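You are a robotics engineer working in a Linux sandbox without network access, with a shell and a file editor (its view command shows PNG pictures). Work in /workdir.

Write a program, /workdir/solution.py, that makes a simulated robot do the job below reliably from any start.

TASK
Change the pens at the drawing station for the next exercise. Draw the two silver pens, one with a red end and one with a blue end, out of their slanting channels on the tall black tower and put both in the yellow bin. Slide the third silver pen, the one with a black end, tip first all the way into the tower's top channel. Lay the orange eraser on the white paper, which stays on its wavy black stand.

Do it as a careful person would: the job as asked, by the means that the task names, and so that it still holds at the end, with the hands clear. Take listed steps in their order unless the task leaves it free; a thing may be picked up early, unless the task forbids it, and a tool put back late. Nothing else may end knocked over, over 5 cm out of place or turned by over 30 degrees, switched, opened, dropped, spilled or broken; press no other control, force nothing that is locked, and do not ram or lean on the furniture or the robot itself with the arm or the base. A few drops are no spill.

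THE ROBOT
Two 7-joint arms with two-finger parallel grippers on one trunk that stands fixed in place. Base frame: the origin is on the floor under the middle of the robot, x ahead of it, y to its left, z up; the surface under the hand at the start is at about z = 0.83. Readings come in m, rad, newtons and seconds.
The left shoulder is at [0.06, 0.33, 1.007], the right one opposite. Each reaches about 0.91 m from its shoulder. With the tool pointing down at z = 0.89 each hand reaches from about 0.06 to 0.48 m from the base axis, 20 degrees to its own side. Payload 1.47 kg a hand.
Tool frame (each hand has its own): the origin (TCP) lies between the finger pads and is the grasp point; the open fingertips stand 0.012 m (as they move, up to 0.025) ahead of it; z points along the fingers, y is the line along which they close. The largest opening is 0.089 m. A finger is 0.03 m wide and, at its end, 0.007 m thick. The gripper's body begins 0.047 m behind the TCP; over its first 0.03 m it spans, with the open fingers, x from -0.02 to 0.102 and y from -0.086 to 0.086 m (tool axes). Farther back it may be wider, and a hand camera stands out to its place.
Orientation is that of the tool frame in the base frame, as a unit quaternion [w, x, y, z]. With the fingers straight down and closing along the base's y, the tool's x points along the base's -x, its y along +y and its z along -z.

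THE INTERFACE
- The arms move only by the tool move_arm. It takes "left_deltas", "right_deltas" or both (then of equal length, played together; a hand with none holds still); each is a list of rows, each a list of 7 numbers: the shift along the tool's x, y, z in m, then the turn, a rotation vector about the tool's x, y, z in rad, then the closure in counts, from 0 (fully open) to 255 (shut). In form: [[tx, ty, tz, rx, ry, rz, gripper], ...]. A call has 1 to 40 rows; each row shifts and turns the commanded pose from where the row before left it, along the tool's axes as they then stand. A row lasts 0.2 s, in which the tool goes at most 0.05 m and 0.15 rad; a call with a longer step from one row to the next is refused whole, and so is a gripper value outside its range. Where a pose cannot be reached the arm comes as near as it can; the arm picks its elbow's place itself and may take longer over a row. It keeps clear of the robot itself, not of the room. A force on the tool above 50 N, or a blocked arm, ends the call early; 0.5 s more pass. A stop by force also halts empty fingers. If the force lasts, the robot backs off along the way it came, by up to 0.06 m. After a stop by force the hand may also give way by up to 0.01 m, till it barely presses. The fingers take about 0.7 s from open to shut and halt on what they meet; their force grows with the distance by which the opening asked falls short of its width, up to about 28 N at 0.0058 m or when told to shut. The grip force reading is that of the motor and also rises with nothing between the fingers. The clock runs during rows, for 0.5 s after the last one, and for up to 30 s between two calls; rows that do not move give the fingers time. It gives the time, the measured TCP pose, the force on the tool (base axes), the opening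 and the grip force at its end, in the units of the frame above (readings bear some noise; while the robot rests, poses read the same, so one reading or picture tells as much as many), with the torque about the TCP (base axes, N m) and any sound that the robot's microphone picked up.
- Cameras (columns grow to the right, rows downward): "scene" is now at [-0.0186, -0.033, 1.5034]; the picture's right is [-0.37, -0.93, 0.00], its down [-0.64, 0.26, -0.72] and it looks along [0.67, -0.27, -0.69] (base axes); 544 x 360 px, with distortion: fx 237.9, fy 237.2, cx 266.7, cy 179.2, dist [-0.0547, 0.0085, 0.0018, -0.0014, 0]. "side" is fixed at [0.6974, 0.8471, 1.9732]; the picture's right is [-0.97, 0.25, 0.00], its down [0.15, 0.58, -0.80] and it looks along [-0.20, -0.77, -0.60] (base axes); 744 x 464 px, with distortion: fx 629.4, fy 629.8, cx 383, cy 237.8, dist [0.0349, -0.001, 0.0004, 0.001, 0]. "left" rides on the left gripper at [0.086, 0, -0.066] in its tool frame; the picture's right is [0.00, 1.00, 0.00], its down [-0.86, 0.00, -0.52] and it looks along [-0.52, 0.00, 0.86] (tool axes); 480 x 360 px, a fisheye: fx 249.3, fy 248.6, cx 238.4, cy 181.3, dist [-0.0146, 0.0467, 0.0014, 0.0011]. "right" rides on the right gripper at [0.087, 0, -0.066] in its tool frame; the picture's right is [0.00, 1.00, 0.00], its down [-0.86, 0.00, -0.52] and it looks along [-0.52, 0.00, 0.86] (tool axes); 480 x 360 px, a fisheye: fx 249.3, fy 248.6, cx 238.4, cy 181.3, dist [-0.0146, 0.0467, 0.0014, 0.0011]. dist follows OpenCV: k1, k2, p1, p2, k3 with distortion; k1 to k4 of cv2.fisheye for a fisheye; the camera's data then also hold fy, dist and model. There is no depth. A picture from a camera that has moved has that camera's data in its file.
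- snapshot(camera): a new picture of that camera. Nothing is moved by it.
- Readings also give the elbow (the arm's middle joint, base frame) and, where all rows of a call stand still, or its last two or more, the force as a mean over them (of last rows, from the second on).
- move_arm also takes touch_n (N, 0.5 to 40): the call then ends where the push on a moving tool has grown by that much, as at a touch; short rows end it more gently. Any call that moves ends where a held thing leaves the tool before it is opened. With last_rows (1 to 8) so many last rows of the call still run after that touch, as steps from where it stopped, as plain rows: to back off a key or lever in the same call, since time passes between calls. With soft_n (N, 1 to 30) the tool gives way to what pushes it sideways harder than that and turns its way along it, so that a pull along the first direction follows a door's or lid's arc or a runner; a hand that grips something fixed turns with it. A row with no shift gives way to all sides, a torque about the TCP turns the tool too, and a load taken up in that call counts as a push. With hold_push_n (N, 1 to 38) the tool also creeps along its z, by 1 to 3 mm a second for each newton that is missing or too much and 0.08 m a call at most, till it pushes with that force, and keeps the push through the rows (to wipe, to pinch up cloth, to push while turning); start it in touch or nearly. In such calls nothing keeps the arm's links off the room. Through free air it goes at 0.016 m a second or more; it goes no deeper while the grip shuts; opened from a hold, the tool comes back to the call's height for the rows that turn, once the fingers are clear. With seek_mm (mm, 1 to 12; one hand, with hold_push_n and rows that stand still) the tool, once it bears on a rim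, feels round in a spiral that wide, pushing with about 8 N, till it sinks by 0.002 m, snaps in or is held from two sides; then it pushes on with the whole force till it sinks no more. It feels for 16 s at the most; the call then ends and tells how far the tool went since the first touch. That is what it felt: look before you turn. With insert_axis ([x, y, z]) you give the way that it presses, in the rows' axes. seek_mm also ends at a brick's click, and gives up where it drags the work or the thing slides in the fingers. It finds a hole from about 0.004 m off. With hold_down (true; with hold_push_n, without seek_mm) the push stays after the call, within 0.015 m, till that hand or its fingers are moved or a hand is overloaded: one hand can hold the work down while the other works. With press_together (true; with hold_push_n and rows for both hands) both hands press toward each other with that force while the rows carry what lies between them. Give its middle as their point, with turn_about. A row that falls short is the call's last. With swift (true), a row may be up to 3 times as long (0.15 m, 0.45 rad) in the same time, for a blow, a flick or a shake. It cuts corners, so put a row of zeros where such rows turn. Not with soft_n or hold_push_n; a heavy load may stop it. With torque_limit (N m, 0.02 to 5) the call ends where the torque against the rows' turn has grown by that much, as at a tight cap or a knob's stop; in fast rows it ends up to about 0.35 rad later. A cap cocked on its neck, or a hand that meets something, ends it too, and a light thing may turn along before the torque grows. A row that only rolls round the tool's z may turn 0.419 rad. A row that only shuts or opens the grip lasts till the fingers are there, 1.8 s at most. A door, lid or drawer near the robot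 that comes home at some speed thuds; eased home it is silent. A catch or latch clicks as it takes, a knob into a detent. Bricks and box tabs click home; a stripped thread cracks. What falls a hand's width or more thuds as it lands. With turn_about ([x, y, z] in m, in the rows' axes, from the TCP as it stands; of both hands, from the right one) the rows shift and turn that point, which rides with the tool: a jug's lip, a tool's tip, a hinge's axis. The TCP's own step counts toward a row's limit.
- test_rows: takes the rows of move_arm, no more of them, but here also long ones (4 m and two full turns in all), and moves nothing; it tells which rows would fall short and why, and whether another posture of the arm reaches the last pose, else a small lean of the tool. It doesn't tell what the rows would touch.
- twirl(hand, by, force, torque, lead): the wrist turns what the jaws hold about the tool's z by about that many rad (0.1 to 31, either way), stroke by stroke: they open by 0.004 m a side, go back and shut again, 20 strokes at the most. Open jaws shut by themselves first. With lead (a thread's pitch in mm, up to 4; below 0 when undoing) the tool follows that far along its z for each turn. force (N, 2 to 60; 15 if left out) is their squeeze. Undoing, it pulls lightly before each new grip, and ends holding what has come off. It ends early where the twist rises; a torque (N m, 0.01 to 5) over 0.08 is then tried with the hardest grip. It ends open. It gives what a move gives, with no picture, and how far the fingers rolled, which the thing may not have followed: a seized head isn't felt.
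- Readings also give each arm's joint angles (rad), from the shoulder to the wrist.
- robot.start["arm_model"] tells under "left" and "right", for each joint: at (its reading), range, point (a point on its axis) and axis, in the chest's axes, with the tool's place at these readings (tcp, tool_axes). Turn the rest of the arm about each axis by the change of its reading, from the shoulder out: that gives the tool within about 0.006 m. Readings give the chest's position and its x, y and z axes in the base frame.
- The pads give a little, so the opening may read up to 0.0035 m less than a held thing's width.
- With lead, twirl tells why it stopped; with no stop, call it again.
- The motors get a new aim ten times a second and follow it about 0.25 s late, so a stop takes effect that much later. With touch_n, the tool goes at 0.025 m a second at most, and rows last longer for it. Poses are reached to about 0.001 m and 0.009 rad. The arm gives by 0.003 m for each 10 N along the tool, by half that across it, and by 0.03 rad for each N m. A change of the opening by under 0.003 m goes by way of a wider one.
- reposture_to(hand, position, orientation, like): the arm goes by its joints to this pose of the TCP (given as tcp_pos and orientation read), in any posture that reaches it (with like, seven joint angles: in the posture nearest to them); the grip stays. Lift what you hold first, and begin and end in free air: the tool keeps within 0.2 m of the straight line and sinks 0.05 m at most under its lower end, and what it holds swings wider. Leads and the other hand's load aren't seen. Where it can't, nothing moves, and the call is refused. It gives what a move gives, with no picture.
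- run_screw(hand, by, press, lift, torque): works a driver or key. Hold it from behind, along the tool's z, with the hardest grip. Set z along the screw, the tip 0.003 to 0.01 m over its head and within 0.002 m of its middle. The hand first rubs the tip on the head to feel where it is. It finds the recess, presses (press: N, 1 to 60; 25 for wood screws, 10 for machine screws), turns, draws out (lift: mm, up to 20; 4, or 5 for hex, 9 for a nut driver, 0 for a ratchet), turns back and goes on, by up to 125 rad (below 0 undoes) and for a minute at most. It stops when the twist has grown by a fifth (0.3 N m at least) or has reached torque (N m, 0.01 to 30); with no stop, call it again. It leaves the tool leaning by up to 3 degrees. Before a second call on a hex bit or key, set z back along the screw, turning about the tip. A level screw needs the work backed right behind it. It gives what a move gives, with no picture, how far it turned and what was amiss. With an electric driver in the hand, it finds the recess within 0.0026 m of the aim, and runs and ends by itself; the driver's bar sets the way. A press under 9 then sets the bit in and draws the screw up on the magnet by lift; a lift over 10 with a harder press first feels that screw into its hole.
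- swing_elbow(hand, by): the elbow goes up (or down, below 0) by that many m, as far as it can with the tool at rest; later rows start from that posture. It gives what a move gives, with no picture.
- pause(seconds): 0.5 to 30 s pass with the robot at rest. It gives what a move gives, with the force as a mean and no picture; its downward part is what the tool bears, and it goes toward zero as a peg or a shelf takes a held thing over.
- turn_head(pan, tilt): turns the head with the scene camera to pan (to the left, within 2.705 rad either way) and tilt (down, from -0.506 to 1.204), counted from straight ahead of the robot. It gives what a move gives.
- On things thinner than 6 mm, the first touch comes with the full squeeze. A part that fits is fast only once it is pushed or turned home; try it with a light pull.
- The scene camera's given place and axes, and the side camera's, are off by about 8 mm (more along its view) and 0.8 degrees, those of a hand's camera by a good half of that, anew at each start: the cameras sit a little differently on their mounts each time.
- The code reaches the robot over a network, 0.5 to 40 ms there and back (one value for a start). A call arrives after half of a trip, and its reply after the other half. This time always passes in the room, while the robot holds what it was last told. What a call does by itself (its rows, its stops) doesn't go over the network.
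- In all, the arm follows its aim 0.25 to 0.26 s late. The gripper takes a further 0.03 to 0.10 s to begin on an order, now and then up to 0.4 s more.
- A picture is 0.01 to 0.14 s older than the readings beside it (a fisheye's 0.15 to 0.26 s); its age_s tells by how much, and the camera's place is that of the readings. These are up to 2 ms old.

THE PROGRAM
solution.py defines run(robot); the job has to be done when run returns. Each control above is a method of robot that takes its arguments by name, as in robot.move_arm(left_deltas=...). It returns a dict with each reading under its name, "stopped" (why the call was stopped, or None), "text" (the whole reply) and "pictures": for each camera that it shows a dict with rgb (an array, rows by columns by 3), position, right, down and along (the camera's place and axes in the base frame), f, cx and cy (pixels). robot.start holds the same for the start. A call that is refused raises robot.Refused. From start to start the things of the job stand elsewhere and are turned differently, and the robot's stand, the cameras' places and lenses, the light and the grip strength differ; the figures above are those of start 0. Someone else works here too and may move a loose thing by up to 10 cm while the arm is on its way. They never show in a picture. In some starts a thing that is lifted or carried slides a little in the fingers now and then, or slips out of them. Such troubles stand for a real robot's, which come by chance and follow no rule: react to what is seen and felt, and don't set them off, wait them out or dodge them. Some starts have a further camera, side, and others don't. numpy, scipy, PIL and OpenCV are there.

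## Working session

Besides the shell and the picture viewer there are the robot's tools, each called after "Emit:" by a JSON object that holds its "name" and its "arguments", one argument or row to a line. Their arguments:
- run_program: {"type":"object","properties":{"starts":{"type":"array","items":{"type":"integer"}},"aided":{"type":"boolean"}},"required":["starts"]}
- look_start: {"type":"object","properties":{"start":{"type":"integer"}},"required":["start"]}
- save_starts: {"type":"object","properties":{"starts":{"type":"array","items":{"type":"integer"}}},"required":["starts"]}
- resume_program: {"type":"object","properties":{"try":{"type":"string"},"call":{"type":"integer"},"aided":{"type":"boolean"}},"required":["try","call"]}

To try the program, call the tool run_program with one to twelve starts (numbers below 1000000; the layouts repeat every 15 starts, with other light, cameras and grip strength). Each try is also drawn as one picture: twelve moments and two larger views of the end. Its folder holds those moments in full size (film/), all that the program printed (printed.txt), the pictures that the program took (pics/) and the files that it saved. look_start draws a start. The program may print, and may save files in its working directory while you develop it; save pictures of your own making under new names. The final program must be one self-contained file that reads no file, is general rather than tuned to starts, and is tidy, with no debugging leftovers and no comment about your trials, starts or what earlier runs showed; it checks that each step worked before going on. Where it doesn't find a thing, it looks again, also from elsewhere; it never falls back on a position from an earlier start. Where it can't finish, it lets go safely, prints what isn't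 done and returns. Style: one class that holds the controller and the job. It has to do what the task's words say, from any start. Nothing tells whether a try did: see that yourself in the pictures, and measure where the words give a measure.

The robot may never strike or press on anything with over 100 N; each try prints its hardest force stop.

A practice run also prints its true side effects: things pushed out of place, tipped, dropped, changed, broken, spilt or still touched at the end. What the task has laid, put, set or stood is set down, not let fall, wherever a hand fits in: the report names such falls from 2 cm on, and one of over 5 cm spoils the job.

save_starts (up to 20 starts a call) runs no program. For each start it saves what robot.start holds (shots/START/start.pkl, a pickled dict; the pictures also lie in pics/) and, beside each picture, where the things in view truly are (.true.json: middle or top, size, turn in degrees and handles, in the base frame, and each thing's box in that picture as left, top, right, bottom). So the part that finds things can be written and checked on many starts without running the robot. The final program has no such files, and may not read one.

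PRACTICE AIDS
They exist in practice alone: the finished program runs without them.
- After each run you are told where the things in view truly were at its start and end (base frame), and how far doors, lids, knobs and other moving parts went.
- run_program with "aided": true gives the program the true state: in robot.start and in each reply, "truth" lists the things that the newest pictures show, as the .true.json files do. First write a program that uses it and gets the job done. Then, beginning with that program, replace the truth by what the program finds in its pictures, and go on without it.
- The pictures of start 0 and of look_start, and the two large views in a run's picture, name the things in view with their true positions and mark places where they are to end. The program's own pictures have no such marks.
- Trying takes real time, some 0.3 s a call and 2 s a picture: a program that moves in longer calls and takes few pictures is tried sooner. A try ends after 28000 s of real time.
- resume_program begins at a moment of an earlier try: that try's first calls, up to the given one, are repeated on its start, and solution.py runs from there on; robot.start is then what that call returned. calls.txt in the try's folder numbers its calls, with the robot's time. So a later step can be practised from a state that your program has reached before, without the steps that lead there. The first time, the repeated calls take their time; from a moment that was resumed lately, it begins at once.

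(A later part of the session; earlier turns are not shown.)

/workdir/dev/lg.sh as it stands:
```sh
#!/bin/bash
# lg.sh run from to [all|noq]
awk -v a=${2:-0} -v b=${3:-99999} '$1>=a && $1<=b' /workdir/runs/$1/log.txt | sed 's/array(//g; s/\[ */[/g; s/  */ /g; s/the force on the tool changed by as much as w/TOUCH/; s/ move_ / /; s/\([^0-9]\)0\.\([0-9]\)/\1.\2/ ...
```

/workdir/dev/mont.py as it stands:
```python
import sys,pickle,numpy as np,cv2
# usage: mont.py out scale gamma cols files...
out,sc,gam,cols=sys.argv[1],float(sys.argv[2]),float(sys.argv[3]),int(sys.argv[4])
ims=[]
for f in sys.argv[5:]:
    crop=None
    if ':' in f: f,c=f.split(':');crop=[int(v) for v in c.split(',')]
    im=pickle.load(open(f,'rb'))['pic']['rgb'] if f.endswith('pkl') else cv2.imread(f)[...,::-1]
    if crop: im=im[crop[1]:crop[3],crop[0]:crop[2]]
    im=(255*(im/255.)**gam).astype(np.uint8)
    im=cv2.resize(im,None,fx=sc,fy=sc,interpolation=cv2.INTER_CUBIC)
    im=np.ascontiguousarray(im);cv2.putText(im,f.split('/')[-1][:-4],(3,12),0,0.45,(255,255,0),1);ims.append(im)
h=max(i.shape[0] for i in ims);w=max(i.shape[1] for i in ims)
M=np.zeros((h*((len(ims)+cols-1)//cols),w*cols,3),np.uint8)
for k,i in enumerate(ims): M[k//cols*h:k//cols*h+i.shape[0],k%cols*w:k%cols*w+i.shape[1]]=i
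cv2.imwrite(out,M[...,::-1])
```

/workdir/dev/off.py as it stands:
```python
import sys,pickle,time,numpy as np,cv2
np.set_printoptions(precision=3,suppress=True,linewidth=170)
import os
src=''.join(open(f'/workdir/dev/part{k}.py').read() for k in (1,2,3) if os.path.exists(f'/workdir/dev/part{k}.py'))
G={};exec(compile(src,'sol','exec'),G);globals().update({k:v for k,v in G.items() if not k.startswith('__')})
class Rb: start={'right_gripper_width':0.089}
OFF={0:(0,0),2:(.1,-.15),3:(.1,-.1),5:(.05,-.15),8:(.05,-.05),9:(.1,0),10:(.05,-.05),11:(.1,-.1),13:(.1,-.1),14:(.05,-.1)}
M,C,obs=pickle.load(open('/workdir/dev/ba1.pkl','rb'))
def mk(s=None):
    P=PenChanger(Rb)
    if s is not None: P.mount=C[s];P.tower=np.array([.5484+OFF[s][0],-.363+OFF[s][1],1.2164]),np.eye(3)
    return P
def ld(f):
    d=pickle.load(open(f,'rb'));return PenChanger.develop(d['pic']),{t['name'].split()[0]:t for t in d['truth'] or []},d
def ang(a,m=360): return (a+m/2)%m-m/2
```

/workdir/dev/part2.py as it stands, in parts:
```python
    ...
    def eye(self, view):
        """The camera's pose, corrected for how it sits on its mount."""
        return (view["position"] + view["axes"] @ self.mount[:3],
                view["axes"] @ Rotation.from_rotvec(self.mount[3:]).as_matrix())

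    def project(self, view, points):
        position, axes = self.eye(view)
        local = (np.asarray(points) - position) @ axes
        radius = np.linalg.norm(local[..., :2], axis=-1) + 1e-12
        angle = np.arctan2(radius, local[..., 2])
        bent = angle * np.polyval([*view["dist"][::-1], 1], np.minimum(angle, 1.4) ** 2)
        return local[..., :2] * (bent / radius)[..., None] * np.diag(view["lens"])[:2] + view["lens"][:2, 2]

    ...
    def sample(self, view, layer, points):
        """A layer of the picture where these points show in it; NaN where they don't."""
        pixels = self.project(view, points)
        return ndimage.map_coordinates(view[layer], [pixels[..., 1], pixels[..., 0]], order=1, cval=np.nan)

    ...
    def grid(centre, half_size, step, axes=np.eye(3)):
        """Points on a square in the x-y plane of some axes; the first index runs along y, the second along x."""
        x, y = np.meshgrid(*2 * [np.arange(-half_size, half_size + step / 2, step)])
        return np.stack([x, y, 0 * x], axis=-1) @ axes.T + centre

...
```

Emit:
{"name": "run_program", "arguments": {
  "starts": [15,16,17,18,19,20,21,22],
  "aided": true
}}

```text
start 15: the program ran to its end; ended at 231 s after 141 calls; force stops 0; side effects: none; picture: runs/018_start15/film.png
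truly, at the start (base frame, m): red plotting pen middle [0.625, -0.365, 1.187], turned -29.0 degrees; parts bin middle [0.296, -0.487, 0.892], turned 87.0 degrees; blue plotting pen middle [0.627, -0.362, 1.129], turned 35.0 degrees; black plotting pen middle [0.35, -0.112, 0.839], turned 90.0 degrees; top pen channel top [0.691, -0.363, 1.162], turned 0.0 degrees; eraser middle [0.279, 0.008, 0.836], turned 97.0 degrees; white paper middle [0.613, -0.01, 0.969]; aluminium cube middle [0.389, 0.347, 0.85], turned 91.0 degrees; aluminium cube middle [0.389, 0.305, 0.85], turned 90.0 degrees; aluminium cube middle [0.389, 0.389, 0.85], turned 89.0 degrees; aluminium cube middle [0.431, 0.347, 0.85], turned 91.0 degrees; aluminium cube middle [0.431, 0.305, 0.85], turned 89.0 degrees; aluminium cube middle [0.431, 0.389, 0.85], turned 89.0 degrees; aluminium cube middle [0.473, 0.347, 0.85], turned 90.0 degrees; aluminium cube middle [0.473, 0.305, 0.85], turned 89.0 degrees; silver cube tray middle [0.431, 0.347, 0.835], turned 90.0 degrees
truly, at the end (base frame, m): red plotting pen middle [0.306, -0.508, 0.843], turned -92.0 degrees; parts bin middle [0.295, -0.486, 0.892], turned 87.0 degrees; blue plotting pen middle [0.31, -0.465, 0.843], turned -94.0 degrees; black plotting pen middle [0.627, -0.362, 1.187], turned 96.0 degrees; top pen channel top [0.691, -0.363, 1.162], turned 0.0 degrees; eraser middle [0.596, -0.028, 0.971], turned 29.0 degrees; white paper middle [0.613, -0.008, 0.968]; reference pin middle [0.664, -0.165, 1.459], slid to 0.0 (shut 0.0, open 0.035); aluminium cube middle [0.389, 0.347, 0.85], turned 91.0 degrees; aluminium cube middle [0.389, 0.305, 0.85], turned 90.0 degrees; aluminium cube middle [0.389, 0.389, 0.85], turned 89.0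 degrees; aluminium cube middle [0.431, 0.347, 0.85], turned 91.0 degrees; aluminium cube middle [0.431, 0.305, 0.85], turned 89.0 degrees; aluminium cube middle [0.431, 0.389, 0.85], turned 89.0 degrees; aluminium cube middle [0.473, 0.347, 0.85], turned 90.0 degrees; aluminium cube middle [0.473, 0.305, 0.85], turned 89.0 degrees
truly, parts that move: reference pin slides from 0 (shut) to 35 (open) mm: 0 at the start, 0 to 0 on the way, 0 at the end
The job is done.

start 16: the program ran to its end; ended at 370 s after 217 calls; force stops 0; side effects: none; picture: runs/018_start16/film.png
truly, at the start (base frame, m): red plotting pen middle [0.675, -0.415, 1.187], turned -29.0 degrees; parts bin middle [0.378, -0.479, 0.892], turned 134.0 degrees; blue plotting pen middle [0.677, -0.412, 1.129], turned 35.0 degrees; black plotting pen middle [0.4, -0.162, 0.839], turned 90.0 degrees; top pen channel top [0.741, -0.413, 1.162], turned 0.0 degrees; eraser middle [0.312, -0.216, 0.836], turned -43.0 degrees; white paper middle [0.663, -0.06, 0.969]; aluminium cube middle [0.439, 0.339, 0.85], turned 89.0 degrees; aluminium cube middle [0.439, 0.297, 0.85], turned 91.0 degrees; aluminium cube middle [0.439, 0.255, 0.85], turned 90.0 degrees; aluminium cube middle [0.481, 0.339, 0.85], turned 89.0 degrees; aluminium cube middle [0.481, 0.297, 0.85], turned 91.0 degrees; aluminium cube middle [0.481, 0.255, 0.85], turned 89.0 degrees; silver cube tray middle [0.481, 0.297, 0.835], turned 90.0 degrees; aluminium cube middle [0.523, 0.339, 0.85], turned 91.0 degrees; aluminium cube middle [0.523, 0.297, 0.85], turned 90.0 degrees
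truly, at the end (base frame, m): red plotting pen middle [0.381, -0.504, 0.843], turned 131.0 degrees; parts bin middle [0.378, -0.48, 0.892], turned 134.0 degrees; blue plotting pen middle [0.353, -0.476, 0.843], turned 134.0 degrees; black plotting pen middle [0.677, -0.413, 1.186], turned 38.0 degrees; top pen channel top [0.741, -0.413, 1.162], turned 0.0 degrees; eraser middle [0.639, -0.067, 0.97], turned 83.0 degrees; white paper middle [0.663, -0.06, 0.969]; reference pin middle [0.714, -0.215, 1.459], slid to 0.0 (shut 0.0, open 0.035); aluminium cube middle [0.439, 0.339, 0.85], turned 89.0 degrees; aluminium cube middle [0.439, 0.297, 0.85], turned 91.0 degrees; aluminium cube middle [0.439, 0.255, 0.85], turned 90.0 degrees; aluminium cube middle [0.481, 0.339, 0.85], turned 89.0 degrees; aluminium cube middle [0.481, 0.297, 0.85], turned 91.0 degrees; aluminium cube middle [0.481, 0.255, 0.85], turned 89.0 degrees; silver cube tray middle [0.481, 0.297, 0.835], turned 90.0 degrees; aluminium cube middle [0.523, 0.339, 0.85], turned 91.0 degrees
truly, parts that move: reference pin slides from 0 (shut) to 35 (open) mm: 0 at the start, 0 to 0 on the way, 0 at the end
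Setback: the black pen does not sit well in the fingers
Setback: the table is not free there
The job is done.

start 17: the program ran to its end; ended at 232 s after 145 calls; force stops 0; side effects: none; picture: runs/018_start17/film.png
truly, at the start (base frame, m): red plotting pen middle [0.725, -0.515, 1.187], turned -29.0 degrees; parts bin middle [0.495, -0.486, 0.892], turned -57.0 degrees; blue plotting pen middle [0.727, -0.512, 1.129], turned 35.0 degrees; black plotting pen middle [0.45, -0.262, 0.839], turned 90.0 degrees; top pen channel top [0.791, -0.513, 1.162], turned 0.0 degrees; eraser middle [0.558, -0.156, 0.836], turned -134.0 degrees; white paper middle [0.713, -0.16, 0.969]; aluminium cube middle [0.489, 0.239, 0.85], turned 89.0 degrees; aluminium cube middle [0.489, 0.197, 0.85], turned 91.0 degrees; aluminium cube middle [0.531, 0.239, 0.85], turned 89.0 degrees; aluminium cube middle [0.489, 0.155, 0.85], turned 90.0 degrees
truly, at the end (base frame, m): red plotting pen middle [0.491, -0.46, 0.843], turned -59.0 degrees; parts bin middle [0.495, -0.485, 0.892], turned -58.0 degrees; blue plotting pen middle [0.516, -0.494, 0.843], turned -56.0 degrees; black plotting pen middle [0.728, -0.514, 1.186], turned 93.0 degrees; top pen channel top [0.791, -0.513, 1.162], turned 0.0 degrees; eraser middle [0.672, -0.17, 0.969], turned 166.0 degrees; white paper middle [0.721, -0.158, 0.968]; reference pin middle [0.764, -0.315, 1.459], slid to 0.0 (shut 0.0, open 0.035); aluminium cube middle [0.489, 0.239, 0.85], turned 89.0 degrees; aluminium cube middle [0.489, 0.197, 0.85], turned 91.0 degrees; aluminium cube middle [0.531, 0.239, 0.85], turned 89.0 degrees; aluminium cube middle [0.489, 0.155, 0.85], turned 90.0 degrees
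truly, parts that move: reference pin slides from 0 (shut) to 35 (open) mm: 0 at the start, 0 to 0 on the way, 0 at the end
Setback: the fingers missed the black pen
The job is done.

start 18: the program ran to its end; ended at 259 s after 158 calls; force stops 0; side effects: none; picture: runs/018_start18/film.png
truly, at the start (base frame, m): red plotting pen middle [0.725, -0.465, 1.187], turned -29.0 degrees; parts bin middle [0.53, -0.462, 0.892], turned -16.0 degrees; blue plotting pen middle [0.727, -0.462, 1.129], turned 35.0 degrees; black plotting pen middle [0.45, -0.212, 0.839], turned 90.0 degrees; top pen channel top [0.791, -0.463, 1.162], turned 0.0 degrees; eraser middle [0.434, -0.072, 0.836], turned -174.0 degrees; white paper middle [0.713, -0.11, 0.969]; aluminium cube middle [0.489, 0.289, 0.85], turned 89.0 degrees; aluminium cube middle [0.489, 0.247, 0.85], turned 91.0 degrees; aluminium cube middle [0.489, 0.205, 0.85], turned 90.0 degrees; aluminium cube middle [0.531, 0.289, 0.85], turned 89.0 degrees; aluminium cube middle [0.531, 0.247, 0.85], turned 91.0 degrees; aluminium cube middle [0.531, 0.205, 0.85], turned 89.0 degrees
truly, at the end (base frame, m): red plotting pen middle [0.514, -0.445, 0.843], turned -19.0 degrees; parts bin middle [0.531, -0.462, 0.892], turned -16.0 degrees; blue plotting pen middle [0.553, -0.456, 0.843], turned -16.0 degrees; black plotting pen middle [0.727, -0.462, 1.187], turned 98.0 degrees; top pen channel top [0.791, -0.463, 1.162], turned 0.0 degrees; eraser middle [0.675, -0.131, 0.97], turned -162.0 degrees; white paper middle [0.713, -0.108, 0.968]; reference pin middle [0.764, -0.265, 1.459], slid to 0.0 (shut 0.0, open 0.035); aluminium cube middle [0.489, 0.289, 0.85], turned 89.0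 degrees; aluminium cube middle [0.489, 0.247, 0.85], turned 91.0 degrees; aluminium cube middle [0.489, 0.205, 0.85], turned 90.0 degrees; aluminium cube middle [0.531, 0.289, 0.85], turned 89.0 degrees; aluminium cube middle [0.531, 0.247, 0.85], turned 91.0 degrees; aluminium cube middle [0.531, 0.205, 0.85], turned 89.0 degrees
truly, parts that move: reference pin slides from 0 (shut) to 35 (open) mm: 0 at the start, 0 to 0 on the way, 0 at the end
The job is done.

start 19: the program ran to its end; ended at 282 s after 175 calls; force stops 0; side effects: none; picture: runs/018_start19/film.png
truly, at the start (base frame, m): red plotting pen middle [0.675, -0.465, 1.187], turned -29.0 degrees; parts bin middle [0.416, -0.498, 0.892], turned 104.0 degrees; blue plotting pen middle [0.677, -0.462, 1.129], turned 35.0 degrees; black plotting pen middle [0.4, -0.212, 0.839], turned 90.0 degrees; top pen channel top [0.741, -0.463, 1.162], turned 0.0 degrees; eraser middle [0.317, -0.104, 0.836], turned 115.0 degrees; white paper middle [0.663, -0.11, 0.969]; aluminium cube middle [0.439, 0.289, 0.85], turned 89.0 degrees; aluminium cube middle [0.439, 0.247, 0.85], turned 91.0 degrees; aluminium cube middle [0.481, 0.289, 0.85], turned 89.0 degrees; aluminium cube middle [0.439, 0.205, 0.85], turned 90.0 degrees; aluminium cube middle [0.481, 0.247, 0.85], turned 91.0 degrees; aluminium cube middle [0.481, 0.205, 0.85], turned 89.0 degrees; aluminium cube middle [0.523, 0.289, 0.85], turned 91.0 degrees; silver cube tray middle [0.481, 0.247, 0.835], turned 90.0 degrees; aluminium cube middle [0.523, 0.247, 0.85], turned 90.0 degrees
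truly, at the end (base frame, m): red plotting pen middle [0.438, -0.512, 0.843], turned 104.0 degrees; parts bin middle [0.417, -0.499, 0.892], turned 104.0 degrees; blue plotting pen middle [0.423, -0.479, 0.843], turned -76.0 degrees; black plotting pen middle [0.678, -0.464, 1.186], turned 78.0 degrees; top pen channel top [0.741, -0.463, 1.162], turned 0.0 degrees; eraser middle [0.647, -0.124, 0.97], turned 19.0 degrees; white paper middle [0.665, -0.112, 0.969]; reference pin middle [0.714, -0.265, 1.459], slid to 0.0 (shut 0.0, open 0.035); aluminium cube middle [0.439, 0.289, 0.85], turned 89.0 degrees; aluminium cube middle [0.439, 0.247, 0.85], turned 91.0 degrees; aluminium cube middle [0.481, 0.289, 0.85], turned 89.0 degrees; aluminium cube middle [0.439, 0.205, 0.85], turned 90.0 degrees; aluminium cube middle [0.481, 0.247, 0.85], turned 91.0 degrees; aluminium cube middle [0.481, 0.205, 0.85], turned 89.0 degrees; aluminium cube middle [0.523, 0.289, 0.85], turned 91.0 degrees; silver cube tray middle [0.481, 0.247, 0.835], turned 90.0 degrees
truly, parts that move: reference pin slides from 0 (shut) to 35 (open) mm: 0 at the start, 0 to 0 on the way, 0 at the end
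The job is done.

start 20: the program ran to its end; ended at 753 s after 545 calls; force stops 0; side effects: none; picture: runs/018_start20/film.png
truly, at the start (base frame, m): red plotting pen middle [0.675, -0.515, 1.187], turned -29.0 degrees; parts bin middle [0.489, -0.614, 0.892], turned 88.0 degrees; blue plotting pen middle [0.677, -0.512, 1.129], turned 35.0 degrees; black plotting pen middle [0.4, -0.262, 0.839], turned 90.0 degrees; top pen channel top [0.741, -0.513, 1.162], turned 0.0 degrees; eraser middle [0.451, -0.343, 0.836], turned 121.0 degrees; white paper middle [0.663, -0.16, 0.969]; aluminium cube middle [0.439, 0.239, 0.85], turned 89.0 degrees; aluminium cube middle [0.481, 0.239, 0.85], turned 89.0 degrees; aluminium cube middle [0.523, 0.239, 0.85], turned 91.0 degrees; aluminium cube middle [0.439, 0.197, 0.85], turned 91.0 degrees; aluminium cube middle [0.481, 0.197, 0.85], turned 91.0 degrees; aluminium cube middle [0.523, 0.197, 0.85], turned 90.0 degrees; aluminium cube middle [0.439, 0.155, 0.85], turned 90.0 degrees; silver cube tray middle [0.481, 0.197, 0.835], turned 90.0 degrees; aluminium cube middle [0.481, 0.155, 0.85], turned 89.0 degrees
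truly, at the end (base frame, m): red plotting pen middle [0.5, -0.635, 0.843], turned -90.0 degrees; parts bin middle [0.489, -0.614, 0.892], turned 88.0 degrees; blue plotting pen middle [0.501, -0.595, 0.843], turned -92.0 degrees; black plotting pen middle [0.677, -0.513, 1.186], turned 97.0 degrees; top pen channel top [0.741, -0.513, 1.162], turned 0.0 degrees; eraser middle [0.646, -0.176, 0.97], turned -14.0 degrees; white paper middle [0.666, -0.162, 0.969]; reference pin middle [0.714, -0.315, 1.459], slid to 0.0 (shut 0.0, open 0.035); aluminium cube middle [0.439, 0.239, 0.85], turned 89.0 degrees; aluminium cube middle [0.481, 0.239, 0.85], turned 89.0 degrees; aluminium cube middle [0.523, 0.239, 0.85], turned 91.0 degrees; aluminium cube middle [0.439, 0.197, 0.85], turned 91.0 degrees; aluminium cube middle [0.481, 0.197, 0.85], turned 91.0 degrees; aluminium cube middle [0.523, 0.197, 0.85], turned 90.0 degrees; aluminium cube middle [0.439, 0.155, 0.85], turned 90.0 degrees; silver cube tray middle [0.481, 0.197, 0.835], turned 90.0 degrees
truly, parts that move: reference pin slides from 0 (shut) to 35 (open) mm: 0 at the start, 0 to 0 on the way, 0 at the end
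Setback: the black pen was not found
The job is done.

start 21: the program ran to its end; ended at 215 s after 126 calls; force stops 0; side effects: none; picture: runs/018_start21/film.png
truly, at the start (base frame, m): red plotting pen middle [0.725, -0.465, 1.187], turned -29.0 degrees; parts bin middle [0.447, -0.514, 0.892], turned 98.0 degrees; blue plotting pen middle [0.727, -0.462, 1.129], turned 35.0 degrees; black plotting pen middle [0.45, -0.212, 0.839], turned 90.0 degrees; top pen channel top [0.791, -0.463, 1.162], turned 0.0 degrees; eraser middle [0.385, -0.088, 0.836], turned 41.0 degrees; white paper middle [0.713, -0.11, 0.969]; aluminium cube middle [0.489, 0.289, 0.85], turned 89.0 degrees; aluminium cube middle [0.489, 0.247, 0.85], turned 91.0 degrees; aluminium cube middle [0.489, 0.205, 0.85], turned 90.0 degrees; aluminium cube middle [0.531, 0.289, 0.85], turned 89.0 degrees; aluminium cube middle [0.531, 0.247, 0.85], turned 91.0 degrees; aluminium cube middle [0.531, 0.205, 0.85], turned 89.0 degrees
truly, at the end (base frame, m): red plotting pen middle [0.437, -0.54, 0.843], turned 99.0 degrees; parts bin middle [0.447, -0.514, 0.892], turned 98.0 degrees; blue plotting pen middle [0.457, -0.494, 0.843], turned -81.0 degrees; black plotting pen middle [0.727, -0.462, 1.187], turned 97.0 degrees; top pen channel top [0.791, -0.463, 1.162], turned 0.0 degrees; eraser middle [0.696, -0.121, 0.97], turned 18.0 degrees; white paper middle [0.712, -0.109, 0.968]; reference pin middle [0.764, -0.265, 1.459], slid to 0.0 (shut 0.0, open 0.035); aluminium cube middle [0.489, 0.289, 0.85], turned 89.0 degrees; aluminium cube middle [0.489, 0.247, 0.85], turned 91.0 degrees; aluminium cube middle [0.489, 0.205, 0.85], turned 90.0 degrees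; aluminium cube middle [0.531, 0.289, 0.85], turned 89.0 degrees; aluminium cube middle [0.531, 0.247, 0.85], turned 91.0 degrees; aluminium cube middle [0.531, 0.205, 0.85], turned 89.0 degrees
truly, parts that move: reference pin slides from 0 (shut) to 35 (open) mm: 0 at the start, 0 to 0 on the way, 0 at the end
The job is done.

start 22: the program ran to its end; ended at 227 s after 132 calls; force stops 0; side effects: none; picture: runs/018_start22/film.png
truly, at the start (base frame, m): red plotting pen middle [0.725, -0.465, 1.187], turned -29.0 degrees; parts bin middle [0.422, -0.564, 0.892], turned 100.0 degrees; blue plotting pen middle [0.727, -0.462, 1.129], turned 35.0 degrees; black plotting pen middle [0.45, -0.212, 0.839], turned 90.0 degrees; top pen channel top [0.791, -0.463, 1.162], turned 0.0 degrees; eraser middle [0.371, -0.301, 0.836], turned -41.0 degrees; white paper middle [0.713, -0.11, 0.969]; aluminium cube middle [0.489, 0.289, 0.85], turned 89.0 degrees; aluminium cube middle [0.489, 0.247, 0.85], turned 91.0 degrees; aluminium cube middle [0.531, 0.289, 0.85], turned 89.0 degrees; aluminium cube middle [0.531, 0.247, 0.85], turned 91.0 degrees; aluminium cube middle [0.489, 0.205, 0.85], turned 90.0 degrees; aluminium cube middle [0.573, 0.289, 0.85], turned 91.0 degrees; aluminium cube middle [0.531, 0.205, 0.85], turned 89.0 degrees; aluminium cube middle [0.573, 0.247, 0.85], turned 90.0 degrees; silver cube tray middle [0.531, 0.247, 0.835], turned 90.0 degrees
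truly, at the end (base frame, m): red plotting pen middle [0.412, -0.585, 0.843], turned 100.0 degrees; parts bin middle [0.422, -0.564, 0.892], turned 100.0 degrees; blue plotting pen middle [0.429, -0.543, 0.843], turned -79.0 degrees; black plotting pen middle [0.728, -0.463, 1.186], turned 100.0 degrees; top pen channel top [0.791, -0.463, 1.162], turned 0.0 degrees; eraser middle [0.693, -0.117, 0.97], turned 47.0 degrees; white paper middle [0.713, -0.109, 0.969]; reference pin middle [0.764, -0.265, 1.459], slid to 0.0 (shut 0.0, open 0.035); aluminium cube middle [0.489, 0.289, 0.85], turned 89.0 degrees; aluminium cube middle [0.489, 0.247, 0.85], turned 91.0 degrees; aluminium cube middle [0.531, 0.289, 0.85], turned 89.0 degrees; aluminium cube middle [0.531, 0.247, 0.85], turned 91.0 degrees; aluminium cube middle [0.489, 0.205, 0.85], turned 90.0 degrees; aluminium cube middle [0.573, 0.289, 0.85], turned 91.0 degrees; aluminium cube middle [0.531, 0.205, 0.85], turned 89.0 degrees; aluminium cube middle [0.573, 0.247, 0.85], turned 90.0 degrees
truly, parts that move: reference pin slides from 0 (shut) to 35 (open) mm: 0 at the start, 0 to 0 on the way, 0 at the end
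The job is done.
```

```bash
cd /workdir/dev; ./lg.sh 018_start16 120 330 | grep -v -E 'SPOT (eraser|red|blue)' | cut -c1-150 | head -40; echo; ./lg.sh 018_start20 120 700 | grep -v -E 'SPOT (eraser|red|blue)|LOOK' | cut -c1-130 | head -70
```

```text
128.3 clear_pen>put_in_bin>set_down [.418 -.42 .862] F [-1.0, .7, 1.8] w .02 stopped in row 3 (right hand): the force on t 
133.3 RET set_down True
140.0 LOOK v012 find 
140.0 SPOT bin ([.377, -.48 , .83 ]), 44) ([.378, -.479, .892], 134.0, 0)
140.0 RET is_seen_in_bin True
140.0 RET clear_pen None
140.0 PLAN black pen .38 [.399 -.202 .856] z [0. 0. -1.] yaw 90 room .0105
148.8 LOOK v013 line_up 
148.8 SPOT black pen ([.398, -.162, .839]), 90) ([.4, -.162, .839], 90.0, 89)
148.8 PLAN black pen .39 [.399 -.204 .856] z [0. 0. -1.] yaw 90 room .0105
165.5 LOOK v014 spot_pen_in_hand IN [-20.9 -.4 16.8] tilt 69
165.5 RET spot_pen_in_hand ('black pen', None)
165.5 FAIL load_pen the black pen does not sit well in the fingers
165.5 PLAN None .5 [.476 -.32 .854] z [0. 0. -1.] yaw 60 room .0075
174.6 let_go>lay_aside>set_down [.476 -.32 .922] F [-.2, -.2, -1.2] w .0162 stopped in row 2 (right hand): the force on t 
177.7 RET set_down False
177.7 FAIL lay_aside the table is not free there
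185.0 let_go [.476 -.319 .921] F [.6, -.1, .4] w .0161 stopped in row 5 (right hand): the force on t 
192.1 LOOK v015 find 
192.1 SPOT black pen ([.404, -.483, .839]), -138) ([.478, -.341, .874], -24.0, 59)
196.3 LOOK v016 confirm 
196.3 SPOT black pen ([.483, -.376, .839]), 79) ([.478, -.341, .874], -24.0, 59)
199.0 LOOK v017 confirm 
199.0 SPOT black pen ([.4 , -.477, .839]), -132) ([.478, -.341, .874], -24.0, 59)
199.0 SPOT3 black pen ([.415, -.444, .879]), -126, -22) ([.478, -.341, .874], -24.0, 59)
199.0 PLAN black pen .63 [.435 -.418 .91 ] z [.22 .302 -.928] yaw -126 room .0009
208.1 LOOK v018 line_up 
208.1 SPOT black pen ([.399, -.44 , .876]), -142) ([.478, -.341, .874], -24.0, 59)
216.9 LOOK v019 find 
216.9 SPOT black pen ([.491, -.315, .839]), 69) ([.478, -.341, .874], -24.0, 59)
220.0 LOOK v020 confirm 
220.0 SPOT black pen ([.487, -.313, .839]), 61) ([.478, -.341, .874], -24.0, 59)
223.6 LOOK v021 confirm 
223.6 SPOT black pen ([.494, -.317, .839]), 78) ([.478, -.341, .874], -24.0, 59)
223.6 SPOT3 black pen ([.476, -.342, .872]), 65, -31) ([.478, -.341, .874], -24.0, 59)
223.6 PLAN black pen 4.63 [.48 -.334 .886] z [-.216 -.471 -.855] yaw -115 room .0139
231.9 LOOK v022 line_up 
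231.9 SPOT black pen ([.477, -.342, .872]), 64) ([.478, -.341, .874], -24.0, 59)
231.9 PLAN black pen 4.64 [.481 -.335 .886] z [-.216 -.471 -.855] yaw -116 room .0135
242.3 PLAN None 1.1 [.497 -.224 .854] z [-0. -0. -1.] yaw -120 room .0075

127.0 SPOT black pen False ([.4, -.262, .839], 90.0, 89)
134.3 SPOT black pen False ([.4, -.262, .839], 90.0, 89)
134.3 SPOT black pen False ([.4, -.262, .839], 90.0, 89)
138.3 SPOT black pen ([.401, -.262, .839]), 90) ([.4, -.262, .839], 90.0, 89)
142.4 SPOT black pen ([.401, -.262, .839]), 89) ([.4, -.262, .839], 90.0, 89)
146.8 SPOT black pen False ([.4, -.262, .839], 90.0, 89)
146.8 SPOT3 black pen ([.4 , -.262, .839]), 91, 0) ([.4, -.262, .839], 90.0, 89)
146.8 PLAN black pen .48 [.401 -.304 .856] z [0. 0. -1.] yaw 91 room .0032
154.2 SPOT black pen False ([.4, -.262, .839], 90.0, 89)
161.7 SPOT black pen False ([.4, -.262, .839], 90.0, 89)
161.7 SPOT black pen False ([.4, -.262, .839], 90.0, 89)
166.6 SPOT black pen False ([.4, -.262, .839], 90.0, 89)
166.6 SPOT black pen False ([.4, -.262, .839], 90.0, 89)
171.7 SPOT black pen False ([.4, -.262, .839], 90.0, 89)
171.7 SPOT black pen False ([.4, -.262, .839], 90.0, 89)
175.9 SPOT black pen ([.401, -.253, .839]), -90) ([.4, -.262, .839], 90.0, 89)
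180.4 SPOT black pen False ([.4, -.262, .839], 90.0, 89)
183.7 SPOT black pen ([.4 , -.261, .839]), 90) ([.4, -.262, .839], 90.0, 89)
183.7 SPOT3 black pen False ([.4, -.262, .839], 90.0, 89)
189.5 SPOT black pen ([.401, -.264, .839]), 90) ([.4, -.262, .839], 90.0, 89)
193.3 SPOT black pen ([.403, -.276, .839]), 89) ([.4, -.262, .839], 90.0, 89)
197.6 SPOT black pen False ([.4, -.262, .839], 90.0, 89)
197.6 SPOT3 black pen False ([.4, -.262, .839], 90.0, 89)
202.5 SPOT black pen False ([.4, -.262, .839], 90.0, 89)
202.5 SPOT black pen False ([.4, -.262, .839], 90.0, 89)
208.8 SPOT black pen ([.402, -.264, .839]), 89) ([.4, -.262, .839], 90.0, 89)
212.9 SPOT black pen False ([.4, -.262, .839], 90.0, 89)
217.3 SPOT black pen False ([.4, -.262, .839], 90.0, 89)
217.3 SPOT3 black pen False ([.4, -.262, .839], 90.0, 89)
221.1 SPOT black pen False ([.4, -.262, .839], 90.0, 89)
221.1 SPOT black pen False ([.4, -.262, .839], 90.0, 89)
226.8 SPOT black pen False ([.4, -.262, .839], 90.0, 89)
226.8 SPOT black pen False ([.4, -.262, .839], 90.0, 89)
233.6 SPOT black pen ([.401, -.266, .839]), 90) ([.4, -.262, .839], 90.0, 89)
236.7 SPOT black pen False ([.4, -.262, .839], 90.0, 89)
239.5 SPOT black pen ([.4 , -.266, .839]), 90) ([.4, -.262, .839], 90.0, 89)
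239.5 SPOT3 black pen ([.401, -.262, .839]), 90, 0) ([.4, -.262, .839], 90.0, 89)
239.5 PLAN black pen .48 [.401 -.304 .856] z [0. 0. -1.] yaw 90 room .0026
248.9 SPOT black pen False ([.4, -.262, .839], 90.0, 89)
257.2 SPOT black pen ([.513, .058, .839]), -180) ([.4, -.262, .839], 90.0, 89)
261.2 SPOT black pen False ([.4, -.262, .839], 90.0, 89)
264.8 SPOT black pen False ([.4, -.262, .839], 90.0, 89)
264.8 SPOT3 black pen False ([.4, -.262, .839], 90.0, 89)
267.9 SPOT black pen ([.557, .058, .839]), 0) ([.4, -.262, .839], 90.0, 89)
271.9 SPOT black pen False ([.4, -.262, .839], 90.0, 89)
275.4 SPOT black pen False ([.4, -.262, .839], 90.0, 89)
275.4 SPOT3 black pen False ([.4, -.262, .839], 90.0, 89)
278.9 SPOT black pen False ([.4, -.262, .839], 90.0, 89)
278.9 SPOT black pen False ([.4, -.262, .839], 90.0, 89)
283.4 SPOT black pen ([.401, -.253, .839]), -90) ([.4, -.262, .839], 90.0, 89)
288.1 SPOT black pen False ([.4, -.262, .839], 90.0, 89)
291.5 SPOT black pen ([.401, -.262, .839]), 90) ([.4, -.262, .839], 90.0, 89)
291.5 SPOT3 black pen False ([.4, -.262, .839], 90.0, 89)
297.4 SPOT black pen ([.282, -.769, .839]), -108) ([.4, -.262, .839], 90.0, 89)
301.7 SPOT black pen False ([.4, -.262, .839], 90.0, 89)
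305.1 SPOT black pen False ([.4, -.262, .839], 90.0, 89)
305.1 SPOT3 black pen False ([.4, -.262, .839], 90.0, 89)
310.4 SPOT black pen ([.399, -.256, .839]), -92) ([.4, -.262, .839], 90.0, 89)
314.9 SPOT black pen False ([.4, -.262, .839], 90.0, 89)
318.2 SPOT black pen False ([.4, -.262, .839], 90.0, 89)
318.2 SPOT3 black pen False ([.4, -.262, .839], 90.0, 89)
324.0 SPOT black pen ([.262, -.75 , .839]), -178) ([.4, -.262, .839], 90.0, 89)
328.8 SPOT black pen False ([.4, -.262, .839], 90.0, 89)
331.6 SPOT black pen False ([.4, -.262, .839], 90.0, 89)
331.6 SPOT3 black pen False ([.4, -.262, .839], 90.0, 89)
335.4 SPOT black pen False ([.4, -.262, .839], 90.0, 89)
335.4 SPOT black pen False ([.4, -.262, .839], 90.0, 89)
341.1 SPOT black pen False ([.4, -.262, .839], 90.0, 89)
341.1 SPOT black pen False ([.4, -.262, .839], 90.0, 89)
346.7 SPOT black pen ([.402, -.266, .839]), 90) ([.4, -.262, .839], 90.0, 89)
```

```bash
cd /workdir/dev; ./lg.sh 018_start20 100 170 | grep -E 'LOOK|SPOT (black|eraser)' | cut -c1-100 | head -24; R=../runs/018_start20; python3 mont.py /tmp/m.png 1.0 1 3 $R/v013.pkl $R/v014.pkl $R/v018.pkl ../runs/018_start16/v013.pkl ../runs/018_start16/v014.pkl ../runs/018_start16/v018.pkl; ./lg.sh 018_start16 148 166 noq | cut -c1-150
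```

```text
101.5 LOOK v011 put_in_bin IN [84.6 -.8 7.6] tilt 81
118.3 LOOK v012 find 
127.0 LOOK v013 line_up 
127.0 SPOT eraser ([.457, -.35 , .836]), 121) ([.451, -.343, .836], 121.0, 0)
127.0 SPOT black pen False ([.4, -.262, .839], 90.0, 89)
134.3 LOOK v014 find 
134.3 SPOT black pen False ([.4, -.262, .839], 90.0, 89)
134.3 SPOT black pen False ([.4, -.262, .839], 90.0, 89)
138.3 LOOK v015 find 
138.3 SPOT black pen ([.401, -.262, .839]), 90) ([.4, -.262, .839], 90.0, 89)
142.4 LOOK v016 confirm 
142.4 SPOT black pen ([.401, -.262, .839]), 89) ([.4, -.262, .839], 90.0, 89)
146.8 LOOK v017 confirm 
146.8 SPOT black pen False ([.4, -.262, .839], 90.0, 89)
154.2 LOOK v018 line_up 
154.2 SPOT eraser ([.457, -.35 , .836]), 121) ([.451, -.343, .836], 121.0, 0)
154.2 SPOT black pen False ([.4, -.262, .839], 90.0, 89)
161.7 LOOK v019 find 
161.7 SPOT black pen False ([.4, -.262, .839], 90.0, 89)
161.7 SPOT black pen False ([.4, -.262, .839], 90.0, 89)
166.6 LOOK v020 find 
166.6 SPOT black pen False ([.4, -.262, .839], 90.0, 89)
166.6 SPOT black pen False ([.4, -.262, .839], 90.0, 89)
148.8 LOOK v013 line_up 
148.8 SPOT red pen False ([.382, -.503, .843], 131.0, 89)
148.8 SPOT blue pen False ([.353, -.475, .843], 134.0, 89)
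148.8 SPOT eraser ([.307, -.205, .836]), 135) ([.312, -.216, .836], -43.0, 0)
148.8 SPOT black pen ([.398, -.162, .839]), 90) ([.4, -.162, .839], 90.0, 89)
148.8 PLAN black pen .39 [.399 -.204 .856] z [0. 0. -1.] yaw 90 room .0105
150.9 load_pen>pick_up [.399 -.205 .915] F [-.6, .5, -.2] w .0374 
153.8 load_pen>pick_up [.398 -.203 .855] F [-.2, .0, -.1] w .0374 
154.7 load_pen>pick_up>grip [.398 -.203 .856] F [.2, -.5, .5] w .016 
155.6 load_pen>pick_up>back_away [.398 -.203 .886] F [-.4, .4, -.3] w .016 
157.9 load_pen>pick_up>rise [.499 -.325 .886] F [.1, .1, -1.2] w .016 
159.8 load_pen>pick_up>rise [.496 -.325 1.079] F [-.8, .4, -2.1] w .016 
164.5 travel>go_round>reach [.445 -.397 1.279] F [.2, -.5, -.8] w .016 
165.5 LOOK v014 spot_pen_in_hand IN [-20.9 -.4 16.8] tilt 69
165.5 RET spot_pen_in_hand ('black pen', None)
165.5 FAIL load_pen the black pen does not sit well in the fingers
165.5 PLAN None .5 [.476 -.32 .854] z [0. 0. -1.] yaw 60 room .0075
```

View /tmp/m.png

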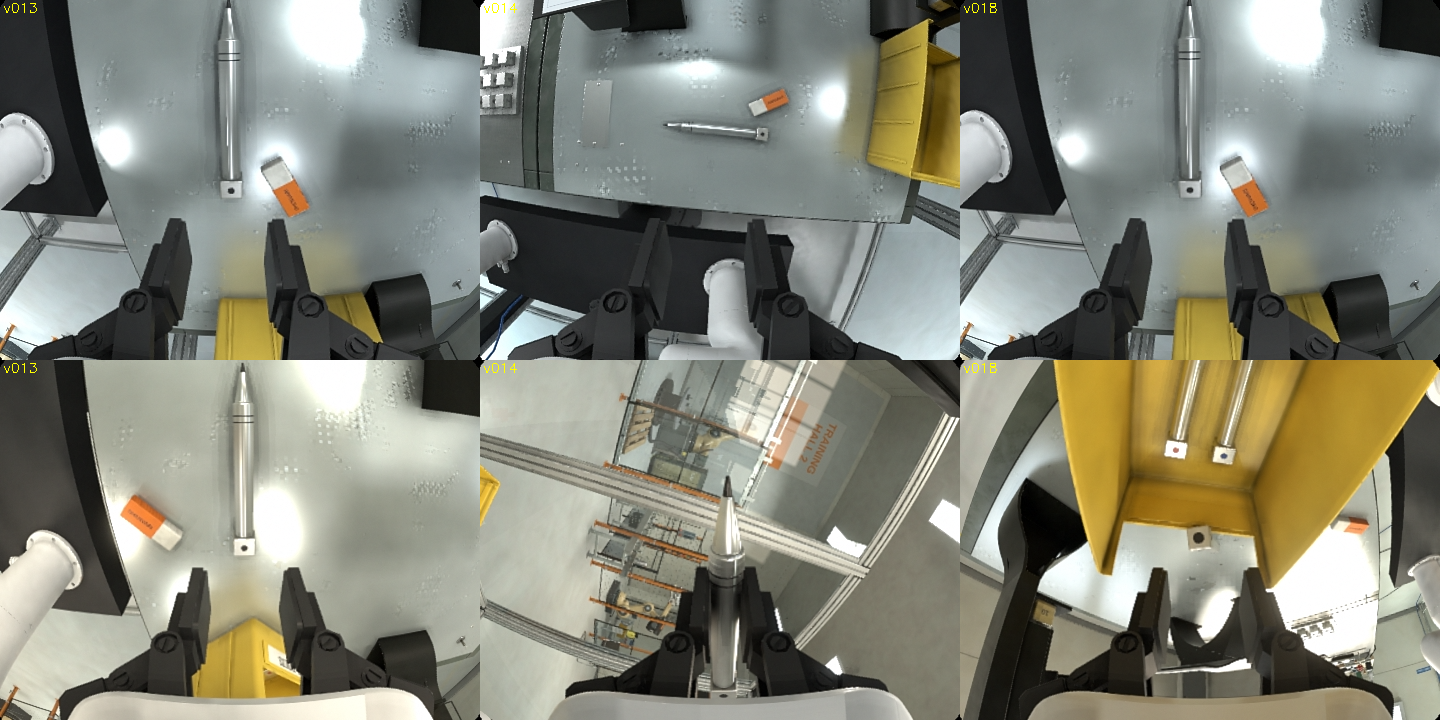

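```bash
cd /workdir/dev; cat > ev10.py <<'E'
from off import *
import glob,re
for run in sorted(glob.glob('/workdir/runs/018_*')+glob.glob('/workdir/runs/011_*')):
  out=[]
  for f in sorted(glob.glob(run+'/v*.pkl'))[4:20]:
    v,T,d=ld(f);P=mk();P.mount=d['mount'];P.table=d['table']
    if 'black' not in T or d['cargo'] or T['black']['yaw']!=90 or T['black']['centre'][2]>0.845: continue
    dot=np.array(T['black']['centre'])+[0,-0.0725,0.012];px=P.project(v,dot)
    if not(20<px[0]<460 and 20<px[1]<215): continue
    g=P.grid(dot,0.014,0.001);m=np.log(cv2.GaussianBlur(np.dstack([P.sample(v,l,g) for l in 'rgb']),(0,0),1)+15)
    ring=np.array([np.roll(m,(round(6.5*np.cos(a)),round(6.5*np.sin(a))),(0,1)) for a in np.arange(8)*np.pi/4]);D=m-ring
    c=(-D[...,1].mean(0)-3*D[...,1].std(0))[9:20,9:20];i=np.unravel_index(c.argmax(),c.shape);x=D[:,9+i[0],9+i[1]]
    out.append(f"{np.linalg.norm(dot-P.eye(v)[0]):.2f}:{-x[:,1].mean():.2f}/{(x[:,0]-x[:,1]).mean():.2f}/{(x[:,2]-x[:,0]).mean():.2f}")
  print(run[-7:],' '.join(out[:7]))
E
python3 ev10.py
```

```text
_start0 0.44:0.45/-0.01/-0.02 0.49:0.32/0.01/-0.03 0.49:0.34/0.01/-0.02 0.49:0.33/0.00/-0.03 0.49:0.30/0.01/-0.03 0.46:0.40/-0.00/-0.02 0.46:0.37/0.01/-0.03
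start11 0.43:0.77/-0.01/-0.05 0.43:0.88/-0.01/-0.06 0.43:0.88/-0.01/-0.06 0.43:0.93/-0.01/-0.07 0.43:0.82/-0.01/-0.07 0.41:-0.21/-0.03/0.16 0.21:1.21/-0.00/-0.05
_start2 0.44:0.55/0.01/-0.03 0.42:0.62/-0.01/-0.01 0.41:0.54/-0.01/-0.01 0.41:0.61/-0.00/-0.04 0.41:0.67/-0.02/-0.02 0.22:1.00/0.01/-0.06
_start3 0.43:0.81/0.06/-0.17 0.42:0.74/0.05/-0.16 0.42:0.67/0.04/-0.15 0.42:0.67/0.07/-0.13 0.42:0.68/0.05/-0.16 0.22:1.10/0.04/-0.13
_start5 0.43:0.64/0.00/-0.03 0.22:1.12/-0.01/-0.03
_start9 0.43:0.53/-0.00/-0.02 0.42:0.55/-0.01/-0.02 0.42:0.58/-0.02/0.00 0.42:0.63/-0.03/0.01 0.42:0.59/-0.01/-0.02 0.22:1.01/-0.01/-0.02
start15 0.44:0.52/-0.01/0.01 0.50:0.43/0.00/-0.02 0.50:0.40/-0.00/-0.01 0.50:0.37/0.01/-0.01 0.50:0.37/-0.00/-0.01 0.23:0.91/-0.00/-0.00
start16 0.44:0.83/-0.02/-0.06 0.46:0.68/-0.01/-0.06 0.46:0.72/-0.01/-0.07 0.46:0.73/0.00/-0.07 0.46:0.76/0.00/-0.08 0.22:1.04/0.02/-0.09
start17 0.43:0.59/-0.02/-0.01 0.41:0.67/-0.00/-0.02 0.41:0.58/-0.00/-0.02 0.41:0.65/-0.01/-0.01 0.41:0.59/-0.00/-0.01 0.22:1.10/-0.00/-0.04 0.38:0.83/-0.01/-0.04
start18 0.44:0.64/0.02/-0.09 0.44:0.49/0.02/-0.08 0.43:0.48/0.02/-0.06 0.43:0.51/0.02/-0.07 0.43:0.58/0.02/-0.07
start19 0.44:0.43/-0.01/0.01 0.44:0.38/-0.02/0.01 0.44:0.45/-0.02/0.01 0.44:0.38/-0.01/0.01 0.44:0.35/-0.01/0.01 0.22:0.88/-0.03/0.02 0.39:0.52/-0.02/0.02
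start20 0.43:0.70/-0.02/0.02 0.21:1.13/-0.02/0.03 0.38:0.82/-0.02/0.03 0.38:0.71/-0.01/0.00 0.39:0.71/-0.02/0.01 0.38:0.87/-0.03/0.03 0.21:1.10/-0.03/0.03
start21 0.44:0.45/-0.00/-0.03 0.44:0.40/0.01/-0.04 0.44:0.42/0.00/-0.02 0.44:0.39/0.01/-0.03 0.44:0.44/0.01/-0.03 0.22:0.82/0.00/-0.03
start22 0.44:0.55/0.02/-0.08 0.48:0.44/0.03/-0.08 0.48:0.49/0.02/-0.09 0.48:0.53/0.02/-0.08 0.48:0.43/0.02/-0.07 0.22:1.07/0.04/-0.12
```

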